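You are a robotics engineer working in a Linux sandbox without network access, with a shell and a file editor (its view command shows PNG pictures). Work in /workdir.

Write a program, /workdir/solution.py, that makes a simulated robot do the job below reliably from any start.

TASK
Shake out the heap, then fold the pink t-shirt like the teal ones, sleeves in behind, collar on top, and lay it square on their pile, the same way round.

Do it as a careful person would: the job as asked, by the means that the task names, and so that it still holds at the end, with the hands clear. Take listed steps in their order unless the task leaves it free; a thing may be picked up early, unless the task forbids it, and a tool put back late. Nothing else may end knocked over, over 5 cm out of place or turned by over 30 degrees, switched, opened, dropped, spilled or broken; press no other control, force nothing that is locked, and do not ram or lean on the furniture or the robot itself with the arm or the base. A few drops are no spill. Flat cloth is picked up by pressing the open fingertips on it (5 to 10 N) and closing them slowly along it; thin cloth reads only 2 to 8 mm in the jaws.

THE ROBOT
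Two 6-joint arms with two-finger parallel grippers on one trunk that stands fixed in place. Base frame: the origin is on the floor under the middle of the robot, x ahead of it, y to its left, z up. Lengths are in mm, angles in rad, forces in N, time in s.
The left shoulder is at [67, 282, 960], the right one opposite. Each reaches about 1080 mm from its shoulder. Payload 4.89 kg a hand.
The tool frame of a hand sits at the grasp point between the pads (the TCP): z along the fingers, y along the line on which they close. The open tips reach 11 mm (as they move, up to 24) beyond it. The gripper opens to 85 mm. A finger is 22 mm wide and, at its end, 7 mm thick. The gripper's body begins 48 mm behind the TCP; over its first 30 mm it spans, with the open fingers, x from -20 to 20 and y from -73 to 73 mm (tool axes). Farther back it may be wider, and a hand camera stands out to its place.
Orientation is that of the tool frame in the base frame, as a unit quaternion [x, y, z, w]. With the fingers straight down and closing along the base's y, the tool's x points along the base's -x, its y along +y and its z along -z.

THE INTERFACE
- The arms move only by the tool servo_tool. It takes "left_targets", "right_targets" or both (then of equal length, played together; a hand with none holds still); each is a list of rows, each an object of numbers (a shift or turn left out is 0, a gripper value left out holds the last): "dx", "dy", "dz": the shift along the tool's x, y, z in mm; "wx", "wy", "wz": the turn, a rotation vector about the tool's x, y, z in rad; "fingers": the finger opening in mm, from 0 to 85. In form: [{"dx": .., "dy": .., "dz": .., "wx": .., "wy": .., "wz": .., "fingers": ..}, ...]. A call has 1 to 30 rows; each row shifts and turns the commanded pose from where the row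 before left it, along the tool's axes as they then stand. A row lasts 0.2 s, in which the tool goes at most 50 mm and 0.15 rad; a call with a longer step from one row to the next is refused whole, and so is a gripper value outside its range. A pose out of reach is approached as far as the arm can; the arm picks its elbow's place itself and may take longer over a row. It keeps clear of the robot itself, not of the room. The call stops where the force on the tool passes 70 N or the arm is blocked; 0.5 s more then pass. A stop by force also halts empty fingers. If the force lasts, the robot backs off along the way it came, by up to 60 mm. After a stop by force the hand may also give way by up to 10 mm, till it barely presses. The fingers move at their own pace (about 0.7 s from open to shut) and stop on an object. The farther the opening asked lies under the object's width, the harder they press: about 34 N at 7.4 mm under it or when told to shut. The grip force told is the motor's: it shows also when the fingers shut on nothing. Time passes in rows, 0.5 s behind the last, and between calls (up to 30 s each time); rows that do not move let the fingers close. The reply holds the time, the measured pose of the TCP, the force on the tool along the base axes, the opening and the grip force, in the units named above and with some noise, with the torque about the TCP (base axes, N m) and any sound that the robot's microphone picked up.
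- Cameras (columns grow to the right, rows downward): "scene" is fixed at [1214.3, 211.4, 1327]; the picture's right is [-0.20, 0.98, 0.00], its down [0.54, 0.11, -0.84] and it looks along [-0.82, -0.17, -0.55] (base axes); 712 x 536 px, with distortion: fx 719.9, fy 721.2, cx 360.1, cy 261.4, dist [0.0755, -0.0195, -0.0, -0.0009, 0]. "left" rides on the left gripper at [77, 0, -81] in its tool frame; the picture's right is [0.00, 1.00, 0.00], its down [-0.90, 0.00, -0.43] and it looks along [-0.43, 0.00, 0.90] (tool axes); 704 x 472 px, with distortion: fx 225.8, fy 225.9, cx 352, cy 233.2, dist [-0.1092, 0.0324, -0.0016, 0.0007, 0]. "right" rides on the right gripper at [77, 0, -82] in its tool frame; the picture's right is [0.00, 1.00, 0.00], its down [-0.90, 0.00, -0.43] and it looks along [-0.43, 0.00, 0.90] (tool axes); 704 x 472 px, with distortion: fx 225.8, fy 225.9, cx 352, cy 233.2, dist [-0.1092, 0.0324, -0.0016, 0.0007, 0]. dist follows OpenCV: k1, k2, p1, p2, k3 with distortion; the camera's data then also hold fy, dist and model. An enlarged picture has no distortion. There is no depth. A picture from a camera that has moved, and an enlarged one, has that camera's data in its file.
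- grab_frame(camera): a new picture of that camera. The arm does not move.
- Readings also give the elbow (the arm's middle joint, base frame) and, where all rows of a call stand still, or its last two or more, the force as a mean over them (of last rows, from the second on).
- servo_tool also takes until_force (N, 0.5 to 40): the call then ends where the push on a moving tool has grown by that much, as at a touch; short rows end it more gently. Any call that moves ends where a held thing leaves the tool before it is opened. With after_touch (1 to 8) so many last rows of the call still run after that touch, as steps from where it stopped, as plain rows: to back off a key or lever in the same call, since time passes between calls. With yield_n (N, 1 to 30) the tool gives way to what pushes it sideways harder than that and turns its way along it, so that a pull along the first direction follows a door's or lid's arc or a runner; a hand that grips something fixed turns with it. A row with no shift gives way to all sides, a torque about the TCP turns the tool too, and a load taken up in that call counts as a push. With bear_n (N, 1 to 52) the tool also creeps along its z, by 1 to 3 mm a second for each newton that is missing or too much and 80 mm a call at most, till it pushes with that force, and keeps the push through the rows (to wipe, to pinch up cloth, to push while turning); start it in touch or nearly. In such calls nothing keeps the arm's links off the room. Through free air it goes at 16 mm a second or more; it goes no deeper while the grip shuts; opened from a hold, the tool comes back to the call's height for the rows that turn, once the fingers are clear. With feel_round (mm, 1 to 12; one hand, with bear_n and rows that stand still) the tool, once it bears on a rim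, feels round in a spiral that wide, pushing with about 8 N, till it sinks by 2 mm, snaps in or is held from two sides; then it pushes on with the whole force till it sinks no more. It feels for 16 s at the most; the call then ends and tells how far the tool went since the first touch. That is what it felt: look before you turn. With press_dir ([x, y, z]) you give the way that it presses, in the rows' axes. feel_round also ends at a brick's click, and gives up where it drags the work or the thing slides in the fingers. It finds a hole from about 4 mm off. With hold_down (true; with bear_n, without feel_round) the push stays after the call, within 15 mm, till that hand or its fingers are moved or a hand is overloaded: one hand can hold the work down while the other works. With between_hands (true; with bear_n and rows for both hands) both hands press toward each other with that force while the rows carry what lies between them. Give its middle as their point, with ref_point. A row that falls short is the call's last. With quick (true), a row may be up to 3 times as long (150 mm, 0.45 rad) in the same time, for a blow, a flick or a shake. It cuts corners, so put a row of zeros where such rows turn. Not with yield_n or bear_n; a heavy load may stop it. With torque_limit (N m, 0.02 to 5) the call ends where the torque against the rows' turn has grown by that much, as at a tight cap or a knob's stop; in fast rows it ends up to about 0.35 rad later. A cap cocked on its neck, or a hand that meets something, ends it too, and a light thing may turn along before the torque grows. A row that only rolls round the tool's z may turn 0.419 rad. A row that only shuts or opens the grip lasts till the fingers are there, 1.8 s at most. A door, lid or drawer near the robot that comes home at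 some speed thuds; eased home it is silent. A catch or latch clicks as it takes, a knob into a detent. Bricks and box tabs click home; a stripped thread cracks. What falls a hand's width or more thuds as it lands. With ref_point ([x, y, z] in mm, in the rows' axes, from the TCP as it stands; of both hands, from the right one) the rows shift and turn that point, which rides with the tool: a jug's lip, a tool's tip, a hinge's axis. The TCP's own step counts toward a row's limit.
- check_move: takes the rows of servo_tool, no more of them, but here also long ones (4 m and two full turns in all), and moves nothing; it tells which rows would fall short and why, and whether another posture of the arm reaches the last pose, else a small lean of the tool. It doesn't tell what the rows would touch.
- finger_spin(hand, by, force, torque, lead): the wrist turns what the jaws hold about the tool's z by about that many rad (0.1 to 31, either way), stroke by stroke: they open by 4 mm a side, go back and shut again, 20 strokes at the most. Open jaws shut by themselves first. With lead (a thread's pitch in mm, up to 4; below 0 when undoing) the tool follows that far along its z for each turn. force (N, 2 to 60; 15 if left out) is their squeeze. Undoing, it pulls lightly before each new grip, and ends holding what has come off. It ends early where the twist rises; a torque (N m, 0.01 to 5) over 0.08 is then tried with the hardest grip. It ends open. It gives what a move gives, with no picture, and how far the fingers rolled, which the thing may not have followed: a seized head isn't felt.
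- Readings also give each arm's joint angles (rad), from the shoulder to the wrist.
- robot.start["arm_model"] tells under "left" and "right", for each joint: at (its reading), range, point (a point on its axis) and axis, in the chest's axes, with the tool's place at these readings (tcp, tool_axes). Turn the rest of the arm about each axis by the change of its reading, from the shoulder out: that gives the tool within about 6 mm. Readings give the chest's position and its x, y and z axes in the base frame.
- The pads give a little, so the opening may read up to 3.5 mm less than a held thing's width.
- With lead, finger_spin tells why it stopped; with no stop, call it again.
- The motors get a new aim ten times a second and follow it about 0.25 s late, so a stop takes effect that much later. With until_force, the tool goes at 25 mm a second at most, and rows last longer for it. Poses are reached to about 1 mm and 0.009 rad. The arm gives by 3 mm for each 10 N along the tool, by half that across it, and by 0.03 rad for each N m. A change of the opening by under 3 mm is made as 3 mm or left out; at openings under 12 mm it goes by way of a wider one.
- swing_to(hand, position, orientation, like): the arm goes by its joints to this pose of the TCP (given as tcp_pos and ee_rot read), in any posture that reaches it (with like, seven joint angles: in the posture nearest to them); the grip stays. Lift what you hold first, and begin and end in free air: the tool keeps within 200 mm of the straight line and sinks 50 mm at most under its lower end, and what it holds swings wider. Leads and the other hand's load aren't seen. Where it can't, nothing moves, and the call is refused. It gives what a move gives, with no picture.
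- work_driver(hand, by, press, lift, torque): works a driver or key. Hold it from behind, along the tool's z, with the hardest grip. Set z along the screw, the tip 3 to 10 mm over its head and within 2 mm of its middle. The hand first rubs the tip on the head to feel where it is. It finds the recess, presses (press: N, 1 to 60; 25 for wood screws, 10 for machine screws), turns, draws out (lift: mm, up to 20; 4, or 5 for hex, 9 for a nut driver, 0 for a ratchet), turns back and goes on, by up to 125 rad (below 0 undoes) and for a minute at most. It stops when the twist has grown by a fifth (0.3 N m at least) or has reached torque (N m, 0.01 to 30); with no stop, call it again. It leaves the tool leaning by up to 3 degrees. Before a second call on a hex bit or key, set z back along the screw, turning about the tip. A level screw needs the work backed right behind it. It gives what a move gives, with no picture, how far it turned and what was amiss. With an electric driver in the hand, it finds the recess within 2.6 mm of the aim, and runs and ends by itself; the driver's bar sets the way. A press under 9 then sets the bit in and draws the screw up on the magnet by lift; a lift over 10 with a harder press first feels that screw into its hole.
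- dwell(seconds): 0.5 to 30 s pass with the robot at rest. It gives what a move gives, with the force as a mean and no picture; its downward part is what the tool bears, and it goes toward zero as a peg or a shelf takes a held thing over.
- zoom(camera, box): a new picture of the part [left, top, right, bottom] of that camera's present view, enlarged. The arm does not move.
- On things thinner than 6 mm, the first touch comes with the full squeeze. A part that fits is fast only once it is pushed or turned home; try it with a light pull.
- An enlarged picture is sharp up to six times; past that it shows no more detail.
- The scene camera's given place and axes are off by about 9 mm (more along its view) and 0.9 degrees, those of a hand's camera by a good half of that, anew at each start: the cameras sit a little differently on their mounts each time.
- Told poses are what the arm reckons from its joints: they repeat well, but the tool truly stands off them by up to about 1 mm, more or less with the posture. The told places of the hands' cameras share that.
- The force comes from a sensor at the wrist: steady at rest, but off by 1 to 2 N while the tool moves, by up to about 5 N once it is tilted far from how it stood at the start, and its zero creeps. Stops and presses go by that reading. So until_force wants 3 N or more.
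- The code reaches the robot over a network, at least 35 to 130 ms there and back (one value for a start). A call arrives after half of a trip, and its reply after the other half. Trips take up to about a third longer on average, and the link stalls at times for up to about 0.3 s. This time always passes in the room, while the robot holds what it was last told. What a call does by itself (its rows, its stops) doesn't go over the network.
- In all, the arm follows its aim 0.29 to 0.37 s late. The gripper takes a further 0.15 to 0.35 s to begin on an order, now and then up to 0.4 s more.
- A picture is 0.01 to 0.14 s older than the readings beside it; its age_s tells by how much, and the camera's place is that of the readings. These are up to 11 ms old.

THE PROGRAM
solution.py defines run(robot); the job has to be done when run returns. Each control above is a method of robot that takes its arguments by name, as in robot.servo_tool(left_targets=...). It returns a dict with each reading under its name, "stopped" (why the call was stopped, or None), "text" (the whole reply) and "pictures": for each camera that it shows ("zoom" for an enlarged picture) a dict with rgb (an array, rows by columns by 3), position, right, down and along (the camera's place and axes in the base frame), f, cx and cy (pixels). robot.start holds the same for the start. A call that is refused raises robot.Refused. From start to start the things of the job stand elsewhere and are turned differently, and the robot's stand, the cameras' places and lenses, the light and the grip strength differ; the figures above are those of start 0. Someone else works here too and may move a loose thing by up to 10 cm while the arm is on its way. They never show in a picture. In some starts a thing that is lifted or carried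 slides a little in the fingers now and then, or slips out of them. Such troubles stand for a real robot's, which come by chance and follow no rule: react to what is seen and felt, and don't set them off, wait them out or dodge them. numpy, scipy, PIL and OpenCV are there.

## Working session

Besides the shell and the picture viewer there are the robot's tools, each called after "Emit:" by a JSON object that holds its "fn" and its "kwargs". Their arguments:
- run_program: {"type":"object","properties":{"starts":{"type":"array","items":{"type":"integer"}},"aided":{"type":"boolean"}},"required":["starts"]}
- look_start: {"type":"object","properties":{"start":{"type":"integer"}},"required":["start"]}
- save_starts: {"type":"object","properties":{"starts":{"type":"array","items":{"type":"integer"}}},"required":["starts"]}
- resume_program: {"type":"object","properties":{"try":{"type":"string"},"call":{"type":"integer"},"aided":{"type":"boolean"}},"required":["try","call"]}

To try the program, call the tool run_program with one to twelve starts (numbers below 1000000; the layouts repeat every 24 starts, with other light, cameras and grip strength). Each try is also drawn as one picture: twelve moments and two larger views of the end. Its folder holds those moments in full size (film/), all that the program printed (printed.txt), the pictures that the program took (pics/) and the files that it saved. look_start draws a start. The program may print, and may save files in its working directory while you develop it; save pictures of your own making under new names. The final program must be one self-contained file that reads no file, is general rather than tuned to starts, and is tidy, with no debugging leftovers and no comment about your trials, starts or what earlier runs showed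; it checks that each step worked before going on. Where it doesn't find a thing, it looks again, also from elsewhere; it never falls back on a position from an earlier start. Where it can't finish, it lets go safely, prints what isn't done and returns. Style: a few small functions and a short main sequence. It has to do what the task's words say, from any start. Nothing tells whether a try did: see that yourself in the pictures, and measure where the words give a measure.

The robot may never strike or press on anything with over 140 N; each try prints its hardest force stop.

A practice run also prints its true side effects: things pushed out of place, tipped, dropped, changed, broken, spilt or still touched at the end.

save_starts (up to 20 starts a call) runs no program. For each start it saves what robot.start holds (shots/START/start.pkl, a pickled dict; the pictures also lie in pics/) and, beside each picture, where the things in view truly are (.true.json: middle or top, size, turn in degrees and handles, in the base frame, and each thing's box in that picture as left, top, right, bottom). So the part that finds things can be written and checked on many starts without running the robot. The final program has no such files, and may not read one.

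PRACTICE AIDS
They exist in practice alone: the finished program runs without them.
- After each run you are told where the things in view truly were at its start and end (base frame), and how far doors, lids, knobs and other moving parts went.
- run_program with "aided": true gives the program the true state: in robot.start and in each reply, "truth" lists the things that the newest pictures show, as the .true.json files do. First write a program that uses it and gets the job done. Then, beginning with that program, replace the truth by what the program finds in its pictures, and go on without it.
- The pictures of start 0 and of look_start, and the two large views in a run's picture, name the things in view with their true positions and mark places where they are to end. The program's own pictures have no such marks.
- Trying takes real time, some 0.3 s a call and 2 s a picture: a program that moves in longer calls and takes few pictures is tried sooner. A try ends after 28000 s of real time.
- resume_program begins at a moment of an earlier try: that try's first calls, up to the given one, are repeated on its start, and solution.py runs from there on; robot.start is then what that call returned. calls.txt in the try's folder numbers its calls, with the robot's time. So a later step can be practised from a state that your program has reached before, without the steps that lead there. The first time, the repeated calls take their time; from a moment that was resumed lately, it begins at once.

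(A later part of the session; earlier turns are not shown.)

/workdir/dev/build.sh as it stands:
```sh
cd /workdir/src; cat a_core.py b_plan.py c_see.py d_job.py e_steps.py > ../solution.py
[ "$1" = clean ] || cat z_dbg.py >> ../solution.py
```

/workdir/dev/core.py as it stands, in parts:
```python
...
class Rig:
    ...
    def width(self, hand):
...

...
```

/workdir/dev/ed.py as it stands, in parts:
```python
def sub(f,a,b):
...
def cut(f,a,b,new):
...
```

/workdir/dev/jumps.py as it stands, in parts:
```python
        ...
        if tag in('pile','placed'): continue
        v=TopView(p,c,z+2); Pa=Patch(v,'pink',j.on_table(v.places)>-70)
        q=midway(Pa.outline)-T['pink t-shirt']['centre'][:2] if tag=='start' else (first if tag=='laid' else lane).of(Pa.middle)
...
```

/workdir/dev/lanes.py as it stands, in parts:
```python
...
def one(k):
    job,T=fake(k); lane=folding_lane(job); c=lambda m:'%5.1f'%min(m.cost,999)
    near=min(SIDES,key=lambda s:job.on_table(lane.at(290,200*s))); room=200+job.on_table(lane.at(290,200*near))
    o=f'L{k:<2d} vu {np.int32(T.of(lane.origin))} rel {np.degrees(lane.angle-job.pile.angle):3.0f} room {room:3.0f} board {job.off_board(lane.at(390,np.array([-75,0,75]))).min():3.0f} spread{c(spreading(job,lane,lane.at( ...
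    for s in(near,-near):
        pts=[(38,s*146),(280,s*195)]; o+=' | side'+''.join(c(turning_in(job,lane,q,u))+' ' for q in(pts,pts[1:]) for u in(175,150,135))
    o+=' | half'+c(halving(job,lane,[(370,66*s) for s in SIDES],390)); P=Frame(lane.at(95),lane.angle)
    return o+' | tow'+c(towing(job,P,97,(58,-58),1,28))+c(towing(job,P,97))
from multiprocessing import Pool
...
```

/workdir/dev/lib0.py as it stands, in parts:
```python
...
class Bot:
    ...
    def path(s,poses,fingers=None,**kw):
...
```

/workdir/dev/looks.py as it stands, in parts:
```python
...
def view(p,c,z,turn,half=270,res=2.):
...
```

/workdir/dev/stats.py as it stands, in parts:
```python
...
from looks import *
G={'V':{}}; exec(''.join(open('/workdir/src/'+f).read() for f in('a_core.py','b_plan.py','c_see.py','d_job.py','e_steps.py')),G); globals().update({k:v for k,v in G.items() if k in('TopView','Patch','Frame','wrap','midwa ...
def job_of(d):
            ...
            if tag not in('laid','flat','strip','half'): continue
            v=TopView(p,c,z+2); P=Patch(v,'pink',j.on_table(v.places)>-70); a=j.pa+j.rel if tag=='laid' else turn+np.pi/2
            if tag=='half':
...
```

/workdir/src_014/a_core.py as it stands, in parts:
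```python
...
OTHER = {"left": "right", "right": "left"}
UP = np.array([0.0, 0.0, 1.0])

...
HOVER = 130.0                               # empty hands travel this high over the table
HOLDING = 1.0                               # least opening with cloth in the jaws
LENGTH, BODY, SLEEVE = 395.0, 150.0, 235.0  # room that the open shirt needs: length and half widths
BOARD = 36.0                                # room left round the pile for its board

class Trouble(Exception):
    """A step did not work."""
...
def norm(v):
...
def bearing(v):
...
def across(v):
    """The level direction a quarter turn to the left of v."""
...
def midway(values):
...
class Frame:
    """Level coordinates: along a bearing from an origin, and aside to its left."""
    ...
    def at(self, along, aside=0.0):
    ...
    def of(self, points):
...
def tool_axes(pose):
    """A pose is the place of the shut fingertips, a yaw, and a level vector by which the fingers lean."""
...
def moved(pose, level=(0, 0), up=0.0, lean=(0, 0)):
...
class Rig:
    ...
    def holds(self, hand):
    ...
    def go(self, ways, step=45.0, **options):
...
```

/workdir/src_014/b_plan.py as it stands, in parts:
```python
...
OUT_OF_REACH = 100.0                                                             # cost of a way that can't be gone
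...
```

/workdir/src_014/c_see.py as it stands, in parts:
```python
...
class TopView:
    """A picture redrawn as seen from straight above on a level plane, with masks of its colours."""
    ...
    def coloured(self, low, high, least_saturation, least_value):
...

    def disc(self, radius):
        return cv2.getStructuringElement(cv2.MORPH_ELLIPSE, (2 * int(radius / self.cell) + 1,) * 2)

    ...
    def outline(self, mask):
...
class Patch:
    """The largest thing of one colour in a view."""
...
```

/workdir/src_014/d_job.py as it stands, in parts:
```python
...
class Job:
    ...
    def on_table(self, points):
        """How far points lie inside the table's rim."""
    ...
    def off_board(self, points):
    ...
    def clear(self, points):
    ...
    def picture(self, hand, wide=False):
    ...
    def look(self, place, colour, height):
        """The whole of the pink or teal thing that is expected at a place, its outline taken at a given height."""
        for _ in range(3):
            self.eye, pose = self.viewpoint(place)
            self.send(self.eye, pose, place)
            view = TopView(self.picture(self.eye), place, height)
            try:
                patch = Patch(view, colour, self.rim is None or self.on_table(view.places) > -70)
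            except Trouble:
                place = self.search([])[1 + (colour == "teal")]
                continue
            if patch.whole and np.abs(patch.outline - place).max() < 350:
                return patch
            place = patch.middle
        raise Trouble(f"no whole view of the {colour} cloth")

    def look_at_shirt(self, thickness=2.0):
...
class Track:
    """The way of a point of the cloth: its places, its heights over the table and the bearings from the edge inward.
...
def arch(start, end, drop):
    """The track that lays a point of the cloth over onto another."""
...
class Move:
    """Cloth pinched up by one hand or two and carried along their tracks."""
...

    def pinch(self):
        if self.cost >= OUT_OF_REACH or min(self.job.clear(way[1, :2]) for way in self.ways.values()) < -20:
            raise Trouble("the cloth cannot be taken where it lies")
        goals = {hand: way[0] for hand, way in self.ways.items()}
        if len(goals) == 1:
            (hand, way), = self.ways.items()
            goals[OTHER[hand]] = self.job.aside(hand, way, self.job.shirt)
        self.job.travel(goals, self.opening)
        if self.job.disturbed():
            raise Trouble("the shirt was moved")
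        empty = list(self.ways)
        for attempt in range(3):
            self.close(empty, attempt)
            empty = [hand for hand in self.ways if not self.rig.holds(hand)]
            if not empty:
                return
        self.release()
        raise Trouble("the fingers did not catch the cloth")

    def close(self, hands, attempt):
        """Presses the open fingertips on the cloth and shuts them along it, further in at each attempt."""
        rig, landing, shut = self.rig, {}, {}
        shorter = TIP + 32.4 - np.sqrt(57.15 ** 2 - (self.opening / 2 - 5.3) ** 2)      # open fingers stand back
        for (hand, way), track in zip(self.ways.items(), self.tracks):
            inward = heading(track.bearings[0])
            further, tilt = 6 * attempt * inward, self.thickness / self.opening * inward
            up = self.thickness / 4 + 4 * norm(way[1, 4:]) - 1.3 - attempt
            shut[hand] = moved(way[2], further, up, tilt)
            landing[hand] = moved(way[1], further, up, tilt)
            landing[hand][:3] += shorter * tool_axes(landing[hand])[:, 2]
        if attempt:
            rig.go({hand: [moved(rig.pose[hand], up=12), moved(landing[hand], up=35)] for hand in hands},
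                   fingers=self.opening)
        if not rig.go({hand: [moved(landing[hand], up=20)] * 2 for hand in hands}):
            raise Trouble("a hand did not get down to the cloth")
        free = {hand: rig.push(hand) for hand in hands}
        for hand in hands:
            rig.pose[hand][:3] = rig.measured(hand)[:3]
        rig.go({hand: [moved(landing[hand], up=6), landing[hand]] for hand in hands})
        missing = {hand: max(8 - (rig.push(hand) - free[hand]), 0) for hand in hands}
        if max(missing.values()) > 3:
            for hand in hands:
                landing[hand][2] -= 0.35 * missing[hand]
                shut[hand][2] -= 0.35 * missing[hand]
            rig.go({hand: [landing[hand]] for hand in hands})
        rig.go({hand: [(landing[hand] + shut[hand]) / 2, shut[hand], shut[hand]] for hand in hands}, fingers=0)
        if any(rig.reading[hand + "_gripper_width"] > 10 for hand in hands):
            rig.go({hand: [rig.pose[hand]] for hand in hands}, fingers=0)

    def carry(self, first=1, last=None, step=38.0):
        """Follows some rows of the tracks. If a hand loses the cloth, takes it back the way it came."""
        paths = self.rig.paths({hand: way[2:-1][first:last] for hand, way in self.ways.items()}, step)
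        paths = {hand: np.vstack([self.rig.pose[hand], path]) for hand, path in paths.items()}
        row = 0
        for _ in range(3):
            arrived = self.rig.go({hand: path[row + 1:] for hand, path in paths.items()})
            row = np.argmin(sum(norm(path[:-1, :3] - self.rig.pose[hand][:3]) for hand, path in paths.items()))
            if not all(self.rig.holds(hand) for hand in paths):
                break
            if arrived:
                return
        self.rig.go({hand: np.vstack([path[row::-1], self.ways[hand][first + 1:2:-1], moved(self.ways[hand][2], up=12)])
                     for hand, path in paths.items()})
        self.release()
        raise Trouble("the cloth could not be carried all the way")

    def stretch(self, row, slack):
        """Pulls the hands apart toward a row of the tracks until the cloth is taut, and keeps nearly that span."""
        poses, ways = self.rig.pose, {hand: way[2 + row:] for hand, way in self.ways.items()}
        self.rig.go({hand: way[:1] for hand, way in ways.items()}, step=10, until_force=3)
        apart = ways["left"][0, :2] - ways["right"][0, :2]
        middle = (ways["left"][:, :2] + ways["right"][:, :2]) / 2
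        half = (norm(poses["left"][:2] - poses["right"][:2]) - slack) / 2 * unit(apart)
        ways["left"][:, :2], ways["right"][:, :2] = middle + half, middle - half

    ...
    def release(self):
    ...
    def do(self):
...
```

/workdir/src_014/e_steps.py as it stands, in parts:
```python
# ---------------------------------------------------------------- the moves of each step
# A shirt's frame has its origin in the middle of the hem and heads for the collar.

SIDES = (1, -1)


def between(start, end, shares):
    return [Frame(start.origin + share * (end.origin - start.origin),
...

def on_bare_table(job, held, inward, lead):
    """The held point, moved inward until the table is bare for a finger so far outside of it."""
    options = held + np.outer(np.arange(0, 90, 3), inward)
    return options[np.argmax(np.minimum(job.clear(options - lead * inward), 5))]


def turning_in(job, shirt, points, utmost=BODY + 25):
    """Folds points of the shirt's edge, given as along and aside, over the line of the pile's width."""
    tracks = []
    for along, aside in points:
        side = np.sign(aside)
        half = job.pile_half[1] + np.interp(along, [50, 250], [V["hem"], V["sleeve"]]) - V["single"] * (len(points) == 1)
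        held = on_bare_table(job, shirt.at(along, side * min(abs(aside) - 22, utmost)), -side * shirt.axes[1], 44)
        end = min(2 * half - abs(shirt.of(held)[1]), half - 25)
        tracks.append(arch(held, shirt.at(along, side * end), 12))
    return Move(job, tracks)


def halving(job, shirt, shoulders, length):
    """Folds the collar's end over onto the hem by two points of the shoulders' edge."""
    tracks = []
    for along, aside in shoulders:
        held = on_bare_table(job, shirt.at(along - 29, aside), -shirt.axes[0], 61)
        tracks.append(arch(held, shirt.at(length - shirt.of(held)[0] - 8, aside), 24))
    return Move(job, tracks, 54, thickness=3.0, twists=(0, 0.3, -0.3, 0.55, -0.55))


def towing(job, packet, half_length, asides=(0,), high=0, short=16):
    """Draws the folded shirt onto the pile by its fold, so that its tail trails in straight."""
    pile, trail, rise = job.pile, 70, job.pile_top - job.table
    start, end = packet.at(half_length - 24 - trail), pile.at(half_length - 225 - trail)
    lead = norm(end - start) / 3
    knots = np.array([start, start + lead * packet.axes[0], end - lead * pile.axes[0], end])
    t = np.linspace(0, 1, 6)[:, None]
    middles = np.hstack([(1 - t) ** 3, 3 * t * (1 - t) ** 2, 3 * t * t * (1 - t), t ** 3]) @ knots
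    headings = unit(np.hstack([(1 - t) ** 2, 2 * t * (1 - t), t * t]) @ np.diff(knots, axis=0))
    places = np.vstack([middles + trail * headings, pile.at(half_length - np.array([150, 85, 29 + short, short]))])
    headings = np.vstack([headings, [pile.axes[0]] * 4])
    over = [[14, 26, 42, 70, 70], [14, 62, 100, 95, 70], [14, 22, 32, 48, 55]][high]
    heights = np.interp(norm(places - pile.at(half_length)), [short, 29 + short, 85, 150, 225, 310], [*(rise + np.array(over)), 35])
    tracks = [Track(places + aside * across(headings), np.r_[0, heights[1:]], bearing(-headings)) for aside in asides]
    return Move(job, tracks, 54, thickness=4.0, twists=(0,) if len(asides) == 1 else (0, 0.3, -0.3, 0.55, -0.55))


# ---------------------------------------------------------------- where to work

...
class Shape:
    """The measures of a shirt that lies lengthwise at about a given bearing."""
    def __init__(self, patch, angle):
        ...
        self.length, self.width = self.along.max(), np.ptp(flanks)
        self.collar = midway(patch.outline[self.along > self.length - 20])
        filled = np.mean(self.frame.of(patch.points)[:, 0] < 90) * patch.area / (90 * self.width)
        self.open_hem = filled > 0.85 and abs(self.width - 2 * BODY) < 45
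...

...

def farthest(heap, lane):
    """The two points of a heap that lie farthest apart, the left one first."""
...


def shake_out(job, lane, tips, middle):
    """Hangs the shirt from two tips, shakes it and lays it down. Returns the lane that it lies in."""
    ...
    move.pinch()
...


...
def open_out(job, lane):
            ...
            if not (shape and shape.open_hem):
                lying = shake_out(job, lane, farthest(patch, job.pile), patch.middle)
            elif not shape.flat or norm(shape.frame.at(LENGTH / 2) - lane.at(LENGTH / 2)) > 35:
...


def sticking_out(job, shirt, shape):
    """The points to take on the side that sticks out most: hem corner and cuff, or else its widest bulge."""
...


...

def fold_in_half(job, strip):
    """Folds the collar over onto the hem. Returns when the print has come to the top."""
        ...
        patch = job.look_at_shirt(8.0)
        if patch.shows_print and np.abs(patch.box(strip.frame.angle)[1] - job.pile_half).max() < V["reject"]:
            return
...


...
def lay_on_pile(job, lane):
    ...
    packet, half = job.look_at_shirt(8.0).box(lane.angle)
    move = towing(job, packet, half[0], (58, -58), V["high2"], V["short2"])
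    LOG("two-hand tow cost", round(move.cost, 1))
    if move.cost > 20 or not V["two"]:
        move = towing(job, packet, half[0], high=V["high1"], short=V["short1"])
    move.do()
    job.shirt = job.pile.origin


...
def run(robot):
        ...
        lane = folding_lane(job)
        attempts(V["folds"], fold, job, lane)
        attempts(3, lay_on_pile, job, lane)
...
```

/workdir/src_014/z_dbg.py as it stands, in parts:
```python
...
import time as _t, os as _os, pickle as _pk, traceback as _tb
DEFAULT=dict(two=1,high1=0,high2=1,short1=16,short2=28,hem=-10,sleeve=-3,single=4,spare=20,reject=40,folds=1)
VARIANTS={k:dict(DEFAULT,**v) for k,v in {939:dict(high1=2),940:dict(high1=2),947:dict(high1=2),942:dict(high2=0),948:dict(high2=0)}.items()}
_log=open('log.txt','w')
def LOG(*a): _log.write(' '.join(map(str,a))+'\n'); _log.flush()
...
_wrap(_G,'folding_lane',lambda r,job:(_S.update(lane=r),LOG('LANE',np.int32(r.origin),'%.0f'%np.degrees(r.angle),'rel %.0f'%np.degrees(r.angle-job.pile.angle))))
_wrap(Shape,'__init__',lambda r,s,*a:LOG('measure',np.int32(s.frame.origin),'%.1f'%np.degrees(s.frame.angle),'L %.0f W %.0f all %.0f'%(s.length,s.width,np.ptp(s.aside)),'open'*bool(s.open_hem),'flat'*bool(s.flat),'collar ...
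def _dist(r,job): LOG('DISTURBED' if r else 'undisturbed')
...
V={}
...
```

```bash
cd /workdir; cat > /tmp/e1.py <<'EOF'
exec(open('dev/ed.py').read())
sub('a_core.py','HOLDING = 1.0                               #','HOLDING = 0.35                              #')
sub('a_core.py','BOARD = 36.0 ','BOARD = 44.0 ')
sub('d_job.py','''            view = TopView(self.picture(self.eye), place, height)
            try:
                patch = Patch(view, colour, self.rim is None or self.on_table(view.places) > -70)
''','''            view = TopView(self.picture(self.eye), place, height)
            if self.rim is not None:
                view.confine(self.on_table(view.places))
            try:
                patch = Patch(view, colour)
''')
sub('c_see.py','''    def disc(self, radius):''','''    def confine(self, inside):
        """Given how far each cell lies inside the table's rim: any pink counts there, beyond it only a bright one."""
        self.masks["pink"] = ((inside > 15) & self.coloured(290, 355, 0.3, 25)
                              | (inside > -70) & self.coloured(290, 343, 0.3, 150))

    def disc(self, radius):''')
sub('d_job.py','''        if any(rig.reading[hand + "_gripper_width"] > 10 for hand in hands):
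            rig.go({hand: [rig.pose[hand]] for hand in hands}, fingers=0)
''','''        rig.go({hand: [rig.pose[hand]] for hand in hands}, fingers=0)
''')
EOF
python3 /tmp/e1.py
sed -i "s/P=Patch(v,'pink',j.on_table(v.places)>-70)/v.confine(j.on_table(v.places)); P=Patch(v,'pink')/; s/Pa=Patch(v,'pink',j.on_table(v.places)>-70)/v.confine(j.on_table(v.places)); Pa=Patch(v,'pink')/" dev/foldfit.py dev/jumps.py dev/outl.py dev/stats.py
head -20 dev/stats.py; ls runs | tail -13; python3 dev/outl.py 014 -t laid,flat -l -c 6
```

```text
"""shape numbers of every look"""
import sys,pickle; sys.path.insert(0,'/workdir/dev')
from looks import *
G={'V':{}}; exec(''.join(open('/workdir/src/'+f).read() for f in('a_core.py','b_plan.py','c_see.py','d_job.py','e_steps.py')),G); globals().update({k:v for k,v in G.items() if k in('TopView','Patch','Frame','wrap','midway','bearing','norm','Shape','Job')})
def job_of(d):
    j=Job.__new__(Job); 
    for l in open(d+'/log.txt'):
        if l.startswith('RIM'): j.rim=np.array(eval(l[4:]),float)
        if l.startswith('FIRST'): j.rel=np.radians(float(l.split()[-1]))
        if l.startswith('PILE') and not hasattr(j,'pa'): j.pa=np.radians(float(l.split(']')[1].split()[0]))
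    return j
if __name__=='__main__':
  for n in sys.argv[1:]:
    for d in runs(n):
        j=job_of(d); out=d.split('start')[1]
        for tag,p,c,z,turn in looks(d):
            if tag not in('laid','flat','strip','half'): continue
            v=TopView(p,c,z+2); v.confine(j.on_table(v.places)); P=Patch(v,'pink'); a=j.pa+j.rel if tag=='laid' else turn+np.pi/2
            if tag=='half':
                b,h=P.box(a); out+=f' |half {2*h[0]:.0f}x{2*h[1]:.0f} f{P.area/4/h.prod():.2f} p{len(P.print)}'; continue
013_start935
014_start936
014_start937
014_start939
014_start940
014_start942
014_start944
014_start946
014_start947
014_start948
014_start950
014_start954
014_start959
```

View /tmp/m.png

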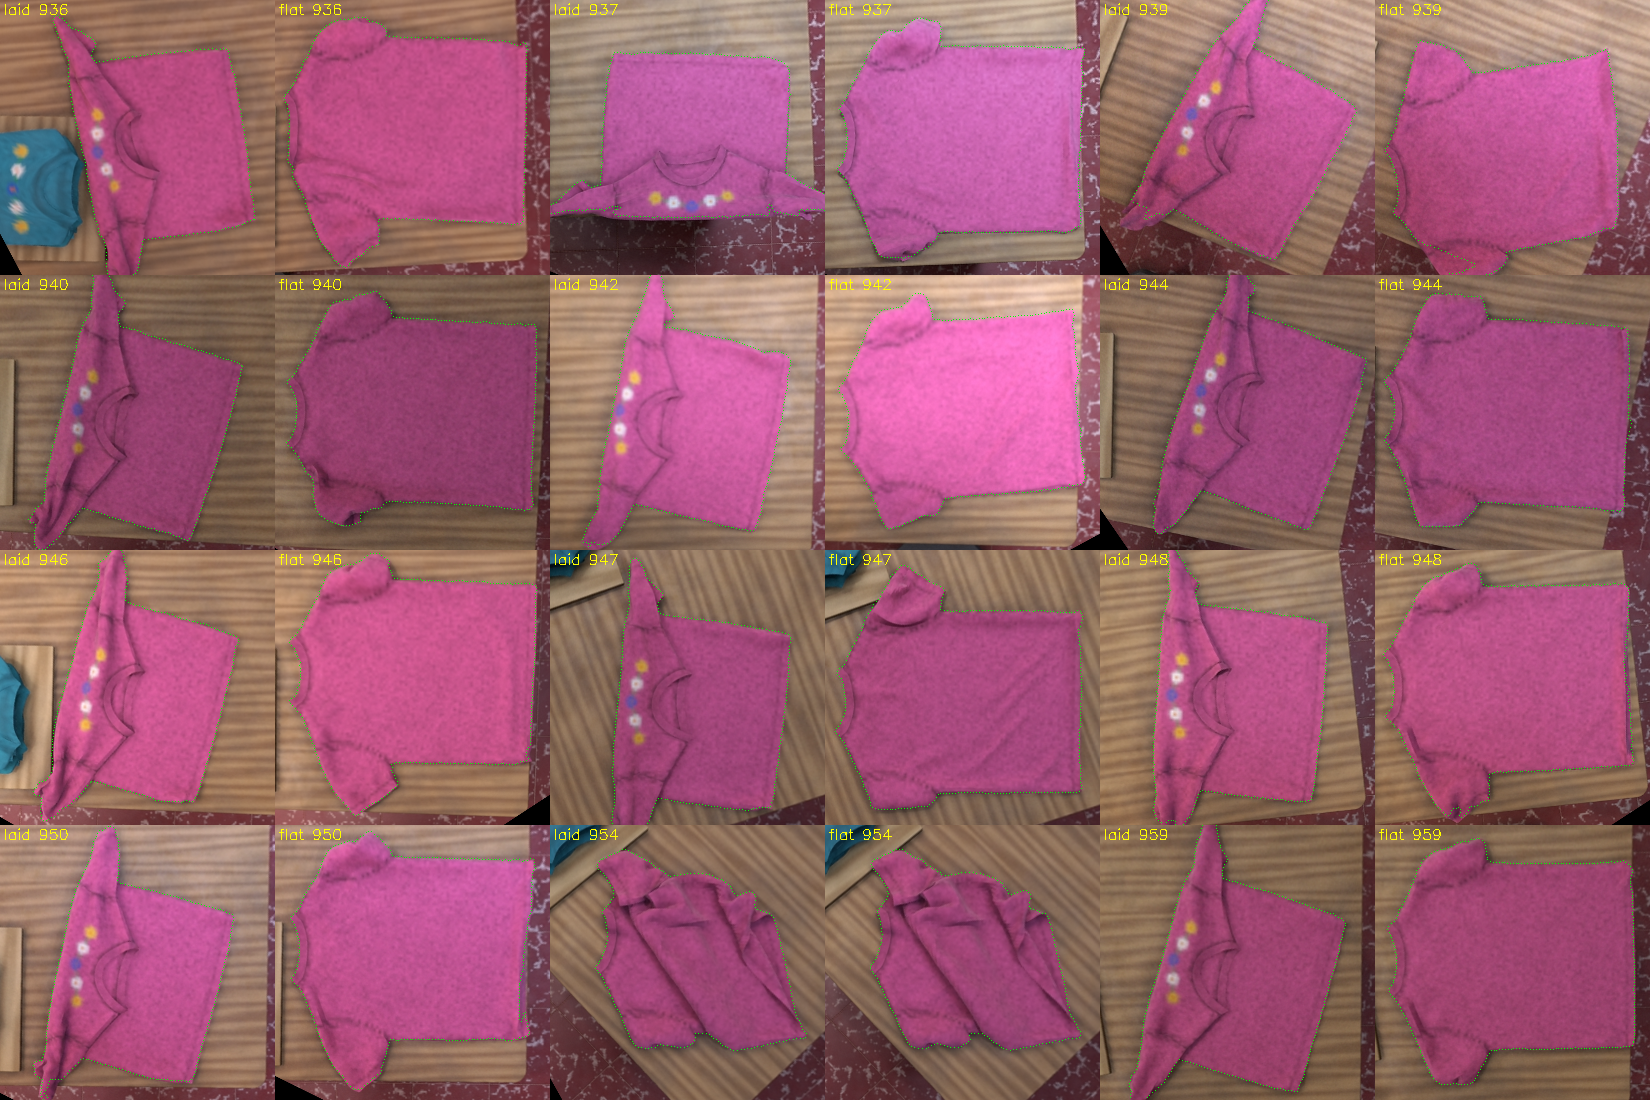

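```bash
cd /workdir; cat > /tmp/e2.py <<'EOF'
exec(open('dev/ed.py').read())
sub('d_job.py','''        if self.cost >= OUT_OF_REACH or min(self.job.clear(way[1, :2]) for way in self.ways.values()) < -20:
            raise Trouble("the cloth cannot be taken where it lies")
''','''        if not self.possible():
            raise Trouble("the cloth cannot be taken where it lies")
''')
sub('d_job.py','''    def pinch(self):
''','''    def possible(self):
        """Tells whether the arms can go their ways and the open fingertips come down on the table."""
        tips = np.array([way[1, :2] + side * self.opening / 2 * tool_axes(way[1])[:2, 1]
                         for way in self.ways.values() for side in SIDES])
        return self.cost < OUT_OF_REACH and self.job.off_board(tips).min() > -5 and self.job.on_table(tips).min() > -20

    def pinch(self):
''')
sub('a_core.py','''UP = np.array''','''SIDES = (1, -1)                             # left and right
UP = np.array''')
sub('e_steps.py','''
SIDES = (1, -1)

''','')
cut('d_job.py','    def carry(self','    def stretch','''    def carry(self, first=1, last=None, step=38.0):
        """Follows some rows of the tracks. If a hand loses the cloth on the way, takes it back the way it came."""
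        paths = self.rig.paths({hand: way[2:-1][first:last] for hand, way in self.ways.items()}, step)
        paths = {hand: np.vstack([self.rig.pose[hand], path]) for hand, path in paths.items()}
        for row in itertools.islice(itertools.repeat(0), 1):
            pass
''')
EOF
echo; grep -n "left the\|leaves\|held thing" runs/01[1-4]*/log.txt | cut -c1-330 | head -30
```

```text
runs/011_start882/log.txt:89:66 t 124.6 dt15 rows 3 l:[963.8, 376.4, 764.9] F[-0.9, -0.7, 2.5] w0.0 g32.0 stopped in row 3 (left hand): the held thing left the tool; the commanded pose is now the measured one
runs/012_start906/log.txt:124:94 t 183.7 dt50 rows 3 l:[969.7, 117.9, 767.7] F[0.7, -1.7, 1.2] w0.0 g18.1 stopped in row 3 (left hand): the held thing left the tool; the commanded pose is now the measured one
runs/013_start923/log.txt:194:123 t 197.3 dt10 rows 20 l:[522.7, 377.2, 797.4] F[0.1, -0.2, 0.1] w0.0 g23.5 stopped in row 4 (left hand): the held thing left the tool; the commanded pose is now the measured one
runs/013_start926/log.txt:159:101 t 165.0 dt15 rows 19 l:[715.3, 154.5, 797.7] F[0.4, -0.2, -0.2] w0.0 g17.0 stopped in row 5 (left hand): the held thing left the tool; the commanded pose is now the measured one
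runs/013_start926/log.txt:185:116 t 185.8 dt13 rows 19 l:[726.5, 136.5, 798.4] F[0.5, -0.3, 0.0] w0.0 g18.8 stopped in row 5 (left hand): the held thing left the tool; the commanded pose is now the measured one
runs/014_start937/log.txt:125:79 t 137.0 dt64 rows 3 l:[905.9, 250.3, 769.3] F[-0.4, 0.7, 2.6] w2.0 g34.2 r:[773.4, 255.4, 769.9] F[1.1, 1.9, 1.2] w2.0 g37.1 stopped in row 3 (left hand): the held thing left the tool; the commanded pose is now the measured one
runs/014_start940/log.txt:130:83 t 147.5 dt100 rows 14 l:[790.6, -92.7, 786.5] F[0.7, 0.4, 0.4] w0.0 g17.0 r:[647.5, -114.9, 786.7] F[0.1, 0.5, -0.2] w2.4 g20.3 stopped in row 14 (left hand): the held thing left the tool; the commanded pose is now the measured one
runs/014_start947/log.txt:148:95 t 153.9 dt46 rows 12 l:[628.9, 522.0, 806.0] F[0.2, -0.4, 0.0] w0.0 g28.8 r:[535.7, 418.4, 853.5] F[-0.4, -0.4, -2.2] w2.0 g36.0 stopped in row 5 (left hand): the held thing left the tool; the commanded pose is now the measured one
```

```bash
cd /workdir; cat > /tmp/e2.py <<'EOF'
exec(open('dev/ed.py').read())
sub('d_job.py','''        if self.cost >= OUT_OF_REACH or min(self.job.clear(way[1, :2]) for way in self.ways.values()) < -20:
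            raise Trouble("the cloth cannot be taken where it lies")
''','''        if not self.possible():
            raise Trouble("the cloth cannot be taken where it lies")
''')
sub('d_job.py','''    def pinch(self):
''','''    def possible(self):
        """Tells whether the arms can go their ways and the open fingertips come down beside the board."""
        tips = np.array([way[1, :2] + side * self.opening / 2 * tool_axes(way[1])[:2, 1]
                         for way in self.ways.values() for side in SIDES])
        return self.cost < OUT_OF_REACH and self.job.off_board(tips).min() > -5 and self.job.on_table(tips).min() > -20

    def pinch(self):
''')
sub('a_core.py','''UP = np.array''','''SIDES = (1, -1)                             # left and right
UP = np.array''')
sub('e_steps.py','''
SIDES = (1, -1)

''','\n')
cut('d_job.py','    def carry(self','    def stretch','''    def carry(self, first=1, last=None, step=38.0):
        """Follows some rows of the tracks. If a hand loses the cloth on the way, takes it back the way it came."""
        paths = self.rig.paths({hand: way[2:-1][first:last] for hand, way in self.ways.items()}, step)
        paths = {hand: np.vstack([self.rig.pose[hand], path]) for hand, path in paths.items()}
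        row = 0
        for _ in range(3):
            arrived = self.rig.go({hand: path[row + 1:] for hand, path in paths.items()})
            distances = sum(norm(path[:-1, :3] - self.rig.pose[hand][:3]) for hand, path in paths.items())
            row = distances.argmin()
            nearly_down = last is None and row > 0.75 * len(distances)
            if not (nearly_down or all(self.rig.holds(hand) for hand in paths)):
                break
            if arrived:
                return
        self.rig.go({hand: np.vstack([paths[hand][row::-1], way[first + 1:2:-1], moved(way[2], up=12)])
                     for hand, way in self.ways.items()})
        self.release()
        raise Trouble("the cloth could not be carried all the way")

''')
cut('e_steps.py','def sticking_out','def fold_in_half','''def collar(shirt, patch):
    along = shirt.of(patch.outline)[:, 0]
    return midway(patch.outline[along > along.max() - 20])


def sticking_out(job, shirt, patch, side):
    """The hem's corner and the cuff on one side, as far as they are not folded in."""
    along, out = (shirt.of(patch.outline) * [1, side]).T
    parts = [part & (out > job.pile_half[1] + 25) for part in ((along > 25) & (along < 50), along > LENGTH / 2)]
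    return [(midway(along[part & (out > out[part].max() - 12)]), side * out[part].max())
            for part in parts if part.any()]


def bulge(shirt, patch):
    """The point of a strip that lies farthest from its middle line."""
    along, aside = shirt.of(patch.outline).T
    widest = aside[np.abs(aside).argmax()]
    return max(np.median(along[np.abs(aside - widest) < 4]), 30), widest


def side_fold(job, shirt, points):
    """Turns in the points of one side: together if the arms can, and held as near the edge as they reach."""
    for chosen, utmost in itertools.product((points, points[:1]), (BODY + 25, BODY, BODY - 15)):
        move = turning_in(job, shirt, chosen, utmost)
        if move.possible():
            break
    return move


def fold_sides(job, shape):
    """Turns both sides in, sleeves and all, until the shirt is a strip as wide as the pile."""
    shirt = shape.frame
    sides = sorted(SIDES, key=lambda side: turning_in(job, shirt, sticking_out(job, shirt, shape.patch, side)).cost)
    for _ in range(7):
        before = shape.patch
        first, second = (sticking_out(job, shirt, before, side) for side in sides)
        with contextlib.suppress(Trouble):
            side_fold(job, shirt, first or second or [bulge(shirt, before)]).do()
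        shape = Shape(job.look_at_shirt(4.0), shirt.angle)
        shift = collar(shirt, shape.patch) - collar(shirt, before)
        if norm(shift) > 35:
            shirt = Frame(shirt.origin + shift, shirt.angle)
        if np.ptp(shape.aside) < 2 * job.pile_half[1] + 20:
            return shape
    if np.ptp(shape.aside) > 2 * job.pile_half[1] + 35:
        raise Trouble("the sleeves are not folded in")
    return shape


''')
sub('e_steps.py','''        self.collar = midway(patch.outline[self.along > self.length - 20])
''','')
sub('z_dbg.py',""",'collar',np.int32(s.collar))""",")")
cut('e_steps.py','def farthest','def shake_out','''def farthest(job, heap):
    """The two points of a heap's edge on the bare table that lie farthest apart, the left one first."""
    clear = job.clear(heap.outline)
    edge = heap.outline[clear >= min(0, np.median(clear))]
    distances = norm(edge[:, None] - edge)
    tips = edge[list(np.unravel_index(distances.argmax(), distances.shape))]
    return tips[np.argsort(-job.pile.of(tips)[:, 1])]


''')
sub('e_steps.py','farthest(patch, job.pile)','farthest(job, patch)')
sub('e_steps.py','V["reject"]','40')
EOF
python3 /tmp/e2.py; python3 dev/overlay.py 014 2 7 -t flat,strip -c 6 -r 1.5 -H 230
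```

```text
(no output)
```

View /tmp/m.png

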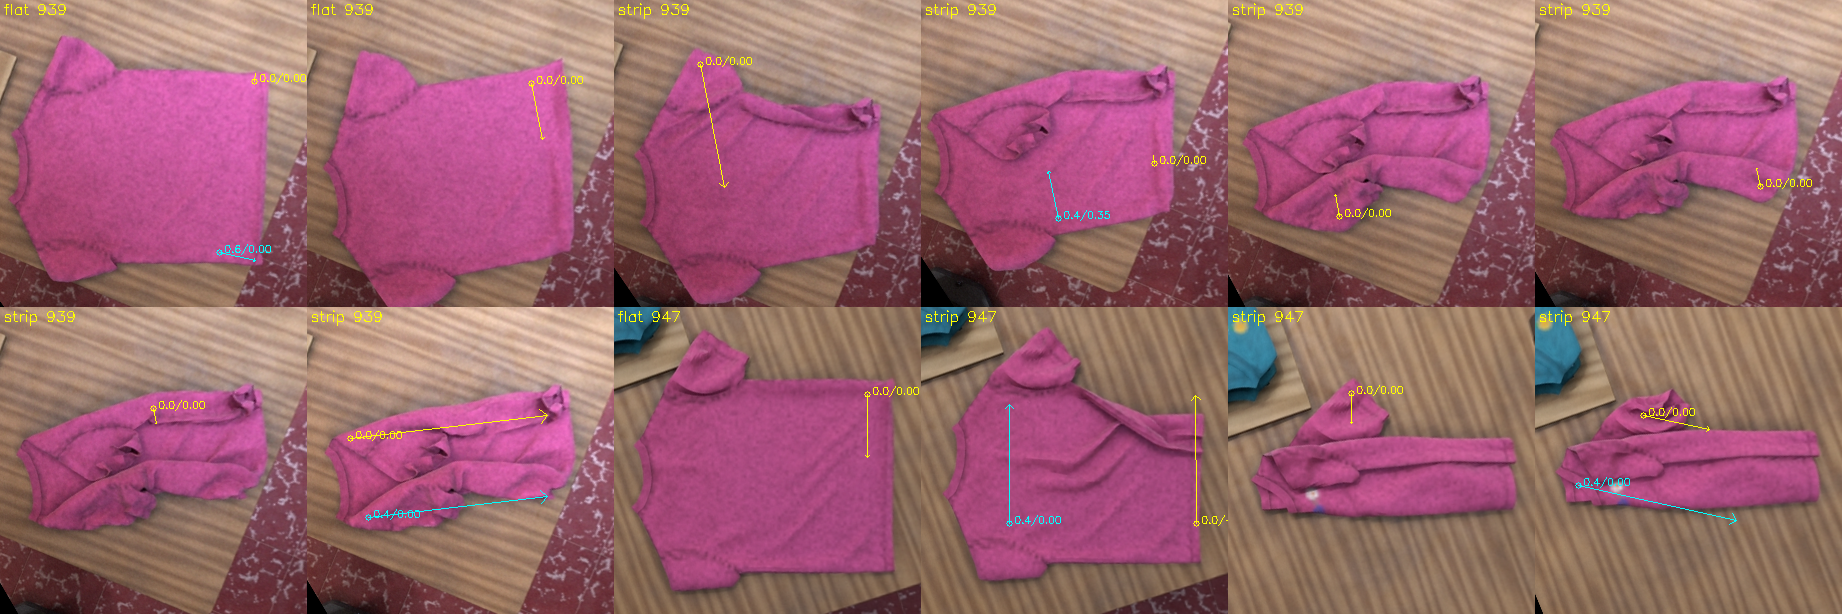

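```bash
cd /workdir; cat > /tmp/e3.py <<'EOF'
exec(open('dev/ed.py').read())
cut('e_steps.py','def on_bare_table','def towing','''def on_bare_table(job, held, inward, lead):
    """Held points, moved inward together until the table is bare for a finger so far outside of each."""
    options = [held + depth * inward for depth in range(0, 90, 3)]
    return max(options, key=lambda option: min(np.min(job.clear(option - lead * inward)), 5))


def turning_in(job, shirt, points, utmost=BODY + 25):
    """Folds points of the shirt's edge, given as along and aside, over the line of the pile's width.

    A fold made by one hand alone runs slantwise, so that it comes out wider and swings toward the hem.
    """
    tracks, alone = [], len(points) == 1
    for along, aside in points:
        side = np.sign(aside)
        half = job.pile_half[1] + np.interp(along, [50, 250], [-10, -3]) - 4 * alone
        held = on_bare_table(job, shirt.at(along, side * min(abs(aside) - 22, utmost)), -side * shirt.axes[1], 44)
        end = min(2 * half - abs(shirt.of(held)[1]), half - 25)
        tracks.append(arch(held, shirt.at(along + 12 * (alone and along < 100), side * end), 12))
    return Move(job, tracks)


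def halving(job, shirt, shoulders, length):
    """Folds the collar's end over onto the hem by two points of the shoulders' edge."""
    along, aside = np.transpose(shoulders)
    held = on_bare_table(job, shirt.at(along - 29, aside), -shirt.axes[0], 51)
    ends = shirt.at(length - shirt.of(held)[:, 0] - 8, aside)
    return Move(job, [arch(start, end, 24) for start, end in zip(held, ends)], thickness=3.0, twists=TWISTS)


''')
sub('e_steps.py','def towing(job, packet, half_length, asides=(0,), high=0, short=16):','def towing(job, packet, half_length, asides=(0,)):')
cut('e_steps.py','    places = np.vstack([middles + trail','# ---------------------------------------------------------------- where to work','''    short, over, twists = (15, [14, 26, 42, 70, 70], (0,)) if len(asides) == 1 else (20, [14, 62, 100, 95, 70], TWISTS)
    ahead = np.array([short, short + 29, 85, 150, 225, 310])
    places = np.vstack([middles + trail * headings, pile.at(half_length - ahead[3::-1])])
    headings = np.vstack([headings, [pile.axes[0]] * 4])
    heights = np.r_[0, np.interp(norm(places[1:] - pile.at(half_length)), ahead, [*(rise + np.array(over)), 35])]
    tracks = [Track(places + aside * across(headings), heights, bearing(-headings)) for aside in asides]
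    return Move(job, tracks, 54, thickness=4.0, twists=twists)


''')
sub('e_steps.py','''heads for the collar.

''','''heads for the collar.

TWISTS = (0, 0.3, -0.3, 0.55, -0.55)        # turns of the jaws that let two hands work close together

''')
sub('e_steps.py','''    move = towing(job, packet, half[0], (58, -58), V["high2"], V["short2"])
    LOG("two-hand tow cost", round(move.cost, 1))
    if move.cost > 20 or not V["two"]:
        move = towing(job, packet, half[0], high=V["high1"], short=V["short1"])
''','''    move = towing(job, packet, half[0], (58, -58))
    if move.cost > 20:
        move = towing(job, packet, half[0])
''')
sub('e_steps.py','V["folds"]','2')
cut('z_dbg.py','DEFAULT=dict','_log=open','DEFAULT=dict()\nVARIANTS={}\n')
EOF
python3 /tmp/e3.py; sed -i 's/(58,-58),1,28/(58,-58)/' dev/lanes.py; grep -n 'V\[' src/*.py; sh dev/build.sh; export OMP_NUM_THREADS=1; time python3 dev/lanes.py
```

```text
L0  vu [230  -9] rel   0 room 246 board   9 spread  1.7 | side  0.1   0.1   0.1   0.0   0.0   0.0  | side434.1 434.1 434.4   0.0   0.0   0.0  | half  1.0 | tow  0.7  0.0
L1  vu [202  -5] rel   0 room 213 board  49 spread  9.6 | side  0.0   0.0   0.0   0.0   0.0   0.0  | side309.5   5.0   4.2 308.2   3.4   2.6  | half  3.7 | tow582.7  0.0
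L2  vu [250   0] rel  10 room 231 board   5 spread  3.7 | side  0.0   0.1   0.0   0.0   0.0   0.0  | side  4.0   2.4   2.1   1.7   1.2   1.0  | half  2.2 | tow  4.0  0.2
L3  vu [287  43] rel  20 room 190 board  47 spread  4.1 | side  3.5   3.3   3.4   0.0   0.0   0.0  | side999.0 999.0 999.0   0.0   0.0   0.0  | half  4.4 | tow863.5  0.0
L4  vu [245  10] rel   0 room 226 board  79 spread  1.9 | side  0.0   0.0   0.0   0.0   0.0   0.0  | side  0.1   0.1   0.1   0.2   0.0   0.0  | half  0.9 | tow107.6  0.0
L5  vu [234   5] rel   0 room 220 board  59 spread  3.2 | side  0.0   0.0   0.0   0.0   0.0   0.0  | side  2.3   1.6   1.3   1.2   0.5   0.2  | half  1.1 | tow431.2  0.0
L6  vu [225   7] rel   0 room 216 board  39 spread  0.9 | side  0.0   0.0   0.0   0.0   0.0   0.0  | side  0.0   0.0   0.0   0.0   0.0   0.0  | half  0.8 | tow  3.0  0.0
L7  vu [254  10] rel  10 room 225 board  23 spread  3.1 | side  1.4   0.9   1.0   0.2   0.1   0.1  | side  0.0   0.0   0.0   0.0   0.0   0.0  | half  2.3 | tow593.3  0.2
L8  vu [207 -13] rel -10 room 198 board  12 spread  3.5 | side  0.5   0.5   0.5   0.0   0.0   0.0  | side797.2 797.2 797.2   0.0   0.0   0.0  | half  2.1 | tow526.2  0.0
L9  vu [185  12] rel -10 room 217 board  32 spread  0.6 | side  0.0   0.0   0.0   0.0   0.0   0.0  | side  0.8   0.5   0.3   0.0   0.0   0.0  | half  1.5 | tow  2.7  0.0
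L10 vu [253  -1] rel   0 room 239 board  19 spread  2.6 | side  0.0   0.0   0.0   0.0   0.0   0.0  | side  0.5   0.2   0.2   0.5   0.2   0.0  | half  1.1 | tow  3.8  0.0
L11 vu [459 131] rel  60 room 285 board  49 spread  0.5 | side  0.2   0.2   0.2   0.0   0.0   0.0  | side489.8 491.0 490.6   0.0   0.0   0.0  | half  0.6 | tow788.1  0.0
L12 vu [192   4] rel   0 room 219 board  29 spread  2.2 | side  0.0   0.0   0.0   0.0   0.0   0.0  | side  1.4   0.9   0.6   0.5   0.3   0.2  | half  1.0 | tow  3.4  0.0
L13 vu [169  11] rel   0 room 212 board  59 spread  3.3 | side  0.0   0.0   0.0   0.0   0.0   0.0  | side  1.3   1.1   0.6   1.4   1.2   0.7  | half  1.1 | tow439.2  0.0
L14 vu [238 -12] rel   0 room 233 board   9 spread  4.0 | side  0.0   0.0   0.0   0.0   0.0   0.0  | side  2.2   2.0   1.5   1.2   1.1   0.5  | half  1.7 | tow108.5  0.0
L15 vu [172  12] rel   0 room 215 board  19 spread  1.5 | side  0.0   0.0   0.0   0.0   0.0   0.0  | side  3.7   2.3   1.9   0.0   0.0   0.0  | half  1.5 | tow  3.2  0.0
L16 vu [164  33] rel   0 room 218 board  29 spread  0.7 | side  0.0   0.0   0.0   0.0   0.0   0.0  | side  0.1   0.0   0.0   0.0   0.0   0.0  | half  1.0 | tow  1.9  0.0
L17 vu [305   0] rel -10 room 291 board  22 spread  0.7 | side  0.0   0.0   0.0   0.0   0.0   0.0  | side  4.0   4.5   2.6   0.0   0.0   0.0  | half  0.3 | tow  1.1  0.0
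L18 vu [359  90] rel  50 room 211 board  21 spread  3.7 | side  2.4   2.3   2.3   0.0   0.0   0.0  | side999.0 999.0 999.0   0.3   0.3   0.3  | half  1.6 | tow964.3  0.0
L19 vu [256   0] rel  10 room 237 board  23 spread  1.4 | side  0.0   0.0   0.0   0.0   0.0   0.0  | side  0.0   0.0   0.0   0.0   0.0   0.0  | half  1.0 | tow107.9  0.0
L20 vu [230   5] rel   0 room 221 board  39 spread  0.2 | side  0.0   0.0   0.0   0.0   0.0   0.0  | side  0.0   0.0   0.0   0.0   0.0   0.0  | half  0.9 | tow  2.7  0.0
L21 vu [202   4] rel -10 room 223 board  32 spread  1.6 | side  0.0   0.0   0.0   0.0   0.0   0.0  | side  2.6   2.1   1.7   0.0   0.0   0.0  | half  1.6 | tow  3.2  0.0
L22 vu [374 107] rel  60 room 223 board  39 spread  0.7 | side  0.4   0.4   0.4   0.0   0.0   0.0  | side618.4 620.6 620.6   0.0   0.0   0.0  | half  0.6 | tow842.8  0.0
L23 vu [231  -2] rel -10 room 227 board  22 spread  1.1 | side  0.0   0.0   0.0   0.0   0.0   0.0  | side  0.9   0.8   0.4   0.0   0.0   0.0  | half  1.7 | tow  2.7  0.0
real	2m58.305s
user	4m6.475s
sys	1m32.247s
```

```bash
cd /workdir; export OMP_NUM_THREADS=1; cat dev/mock.py | head -60; time python3 dev/mock.py 3 0 2>&1 | tail -30
```

```text
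"""Kinematic dry run with drawn pictures."""
import sys,pickle,os,numpy as np,time,cv2,re
from scipy.spatial.transform import Rotation
L=pickle.load(open('/workdir/dev/layouts.pkl','rb'))
sym=lambda P:np.array(P+[(s,-y) for s,y in P[::-1]],float)
class Mock:
    class Refused(Exception): pass
    def __init__(s,k,G):
        s.G=G; s.v=L[k%24]; s.start=pickle.load(open(f'/workdir/shots/{k%24}/start.pkl','rb')); s.r={a:b for a,b in s.start.items() if a!='pictures'}; s.t=0; s.rng=np.random.default_rng(k)
        t=s.v['table']; F=G['Frame']; s.T=F(t[:2],t[2]); p=s.v['things']['folded teal t-shirt']; s.P=F(p['centre'][:2],np.radians(p['yaw']-90)); s.sides=set(); s.first=1; s.mingap=99; s.minroom=99
        s.j=s.rng.normal(0,1,3)*[6,6,.025]*(k>=24)
    def reply(s,**k): return dict(s.r,clock=round(s.t,1),stopped=None,text='',pictures={})|k
    def floor(s,p): return 790 if (np.abs(s.P.of(p[:2]))<95).all() else 740
    def servo_tool(s,quick=False,until_force=None,**kw):
        stop=None; n=max(map(len,kw.values())); assert 0<n<=30 and len({len(v) for v in kw.values()})==1
        rig=s.G['Rig'](s); 
        for i in range(n):
            for h in('left','right'):
                if h+'_targets' not in kw: continue
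                row=kw[h+'_targets'][i]; p=np.array(s.r[h+'_tcp_pos']); R=Rotation.from_quat(s.r[h+'_ee_rot'])
                d=np.array([row.get(k,0) for k in('dx','dy','dz')]); w=np.array([row.get(k,0) for k in('wx','wy','wz')])
                assert np.linalg.norm(d)<=50*(1+2*quick)+1e-6 and np.linalg.norm(w)<=.15*(1+2*quick)+1e-6,(d,w,quick)
                p=p+R.apply(d); R=R*Rotation.from_rotvec(w)
                if until_force and p[2]-24.5<s.floor(p): p[2]=s.floor(p)+24.5; stop='force'
                if until_force and len(kw)==2 and i==1: stop='force'
                if 'fingers' in row: s.r[h+'_gripper_width']=max(row['fingers'],3 if p[2]<775 else 0)
                s.r[h+'_tcp_pos']=np.round(p,2).tolist(); s.r[h+'_ee_rot']=R.as_quat().tolist(); s.r[h+'_ft_force']=[0,0,7.*(p[2]+R.apply([0,0,24.5])[2]<745)]
            rig.reading=s.r; (r1,a),(r2,b)=(rig.arm[h].links(rig.measured(h)) for h in('left','right')); g=s.G['gap'](a,b)
            s.mingap=min(s.mingap,g); s.minroom=min(s.minroom,r1,r2)
            if g<-5 or min(r1,r2)<-8: s.G['LOG']('VIOLATION gap %.0f room %.0f %.0f'%(g,r1,r2))
            s.t+=.4 if until_force else .2
            if stop: break
        s.t+=.7; return s.reply(stopped=stop)
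    def shirt(s):
        S=s.G['_S']; tag=S['tag']
        if tag=='start':
            t=s.v['things']['pink t-shirt']; C=np.array(t['own_corners'])[:,:2]; c=np.array(t['centre'][:2]); e=s.G['across'](s.G['unit'](C[3]-C[2]))
            return np.array([C[2],c+e*85,C[3],c-e*85]),742
        lane=S['first' if tag=='laid' else 'lane']; f=s.G['Frame'](lane.at(*s.j[:2]),lane.angle+s.j[2])
        if tag=='placed': return s.P.at(*sym([(-95,88),(95,88)]).T),798
        P={'laid':[(75,140),(250,148),(265,225),(300,225)],'flat':[(0,148),(230,150),(240,190),(300,225),(355,140),(395,45)],'strip':[(0,88),(368,88),(395,45)],'half':[(-5,88),(187,88)]}[{'again':'half'}.get(tag,tag)]
        if tag=='strip':
            s.sides.add(s.t)
            if len(s.sides)<2: return f.at(*np.array(P+[(a,-b) for a,b in [(0,148),(230,150),(240,190),(300,225),(355,140),(395,45)][::-1]],float).T*[[1],[s.first]]),742
        return f.at(*sym(P).T),742
    def render(s,h,box):
        R=Rotation.from_quat(s.r[h+'_ee_rot']).as_matrix(); k=1.76 if box else 1
        p=dict(position=np.array(s.r[h+'_tcp_pos'])+R@[77,0,-81],right=R@[0,1,0],down=R@[-.903,0,-.43],along=R@[-.43,0,.903],f=226*k,cx=(352-150*bool(box))*k,cy=233*k)
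        H,W=(510,704) if box else (472,704); v,u=np.mgrid[:H,:W]; D=((u-p['cx'])/p['f'])[...,None]*p['right']+((v-p['cy'])/p['f'])[...,None]*p['down']+p['along']
        hit=lambda z:p['position'][:2]+D[...,:2]*((z-p['position'][2])/np.minimum(D[...,2:],-1e-3))
        im=np.zeros((H,W,3),'u1')+np.uint8([120,50,60]); t=s.T.of(hit(740)); im[(t>0).all(-1)&(t<(1000,800)).all(-1)]=(180,142,114)
        def paint(P,z,col):
            o=P.min(0)-2; m=cv2.fillPoly(np.zeros((700,700),'u1'),[np.int32(P-o)],1); q=np.float32(hit(z)-o); im[cv2.remap(m,q[...,0],q[...,1],cv2.INTER_NEAREST)>0]=col
        P,z=s.shirt(); paint(s.P.at(*sym([(-97,45),(-75,88),(97,88)]).T),776,(50,130,160)); paint(s.P.at(*np.array([(-18,-65),(-18,65),(-2,65),(-2,-65)]).T),776,(240,240,240)); paint(P,z,(210,80,150))
        if s.G['_S']['tag'] in('half','placed','again'): paint(s.G['Frame'](P.mean(0),s.G['bearing'](P[1]-P[0])).at(*np.array([(-18,-60),(-18,60),(-2,60),(-2,-60)]).T),z,(240,240,240))
        return dict(p,rgb=im)
    def grab_frame(s,camera): return s.reply(pictures={camera:s.start['pictures']['scene'] if camera=='scene' else s.render(camera,None)})
    def zoom(s,camera,box): return s.reply(pictures={'zoom':s.render(camera,box)})
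def one(k):
    os.makedirs(f'/tmp/mock/0_start{k}',exist_ok=True); os.chdir(f'/tmp/mock/0_start{k}')
3 3 sim 128 cpu 27 gap 21 room 12 lane vu[287  43] 23 first [168  17] -7 4.6rl 3.1rl 3.4lr 0.0l 4.5rl 0.0l 
0 0 sim 128 cpu 30 gap 27 room 21 lane vu[299   6] 7 first [308 156] 22 0.2rl 0.5rl 0.4rl 0.7l 0.3rl 0.7rl 
real	0m30.635s
user	0m50.741s
sys	0m4.851s
```

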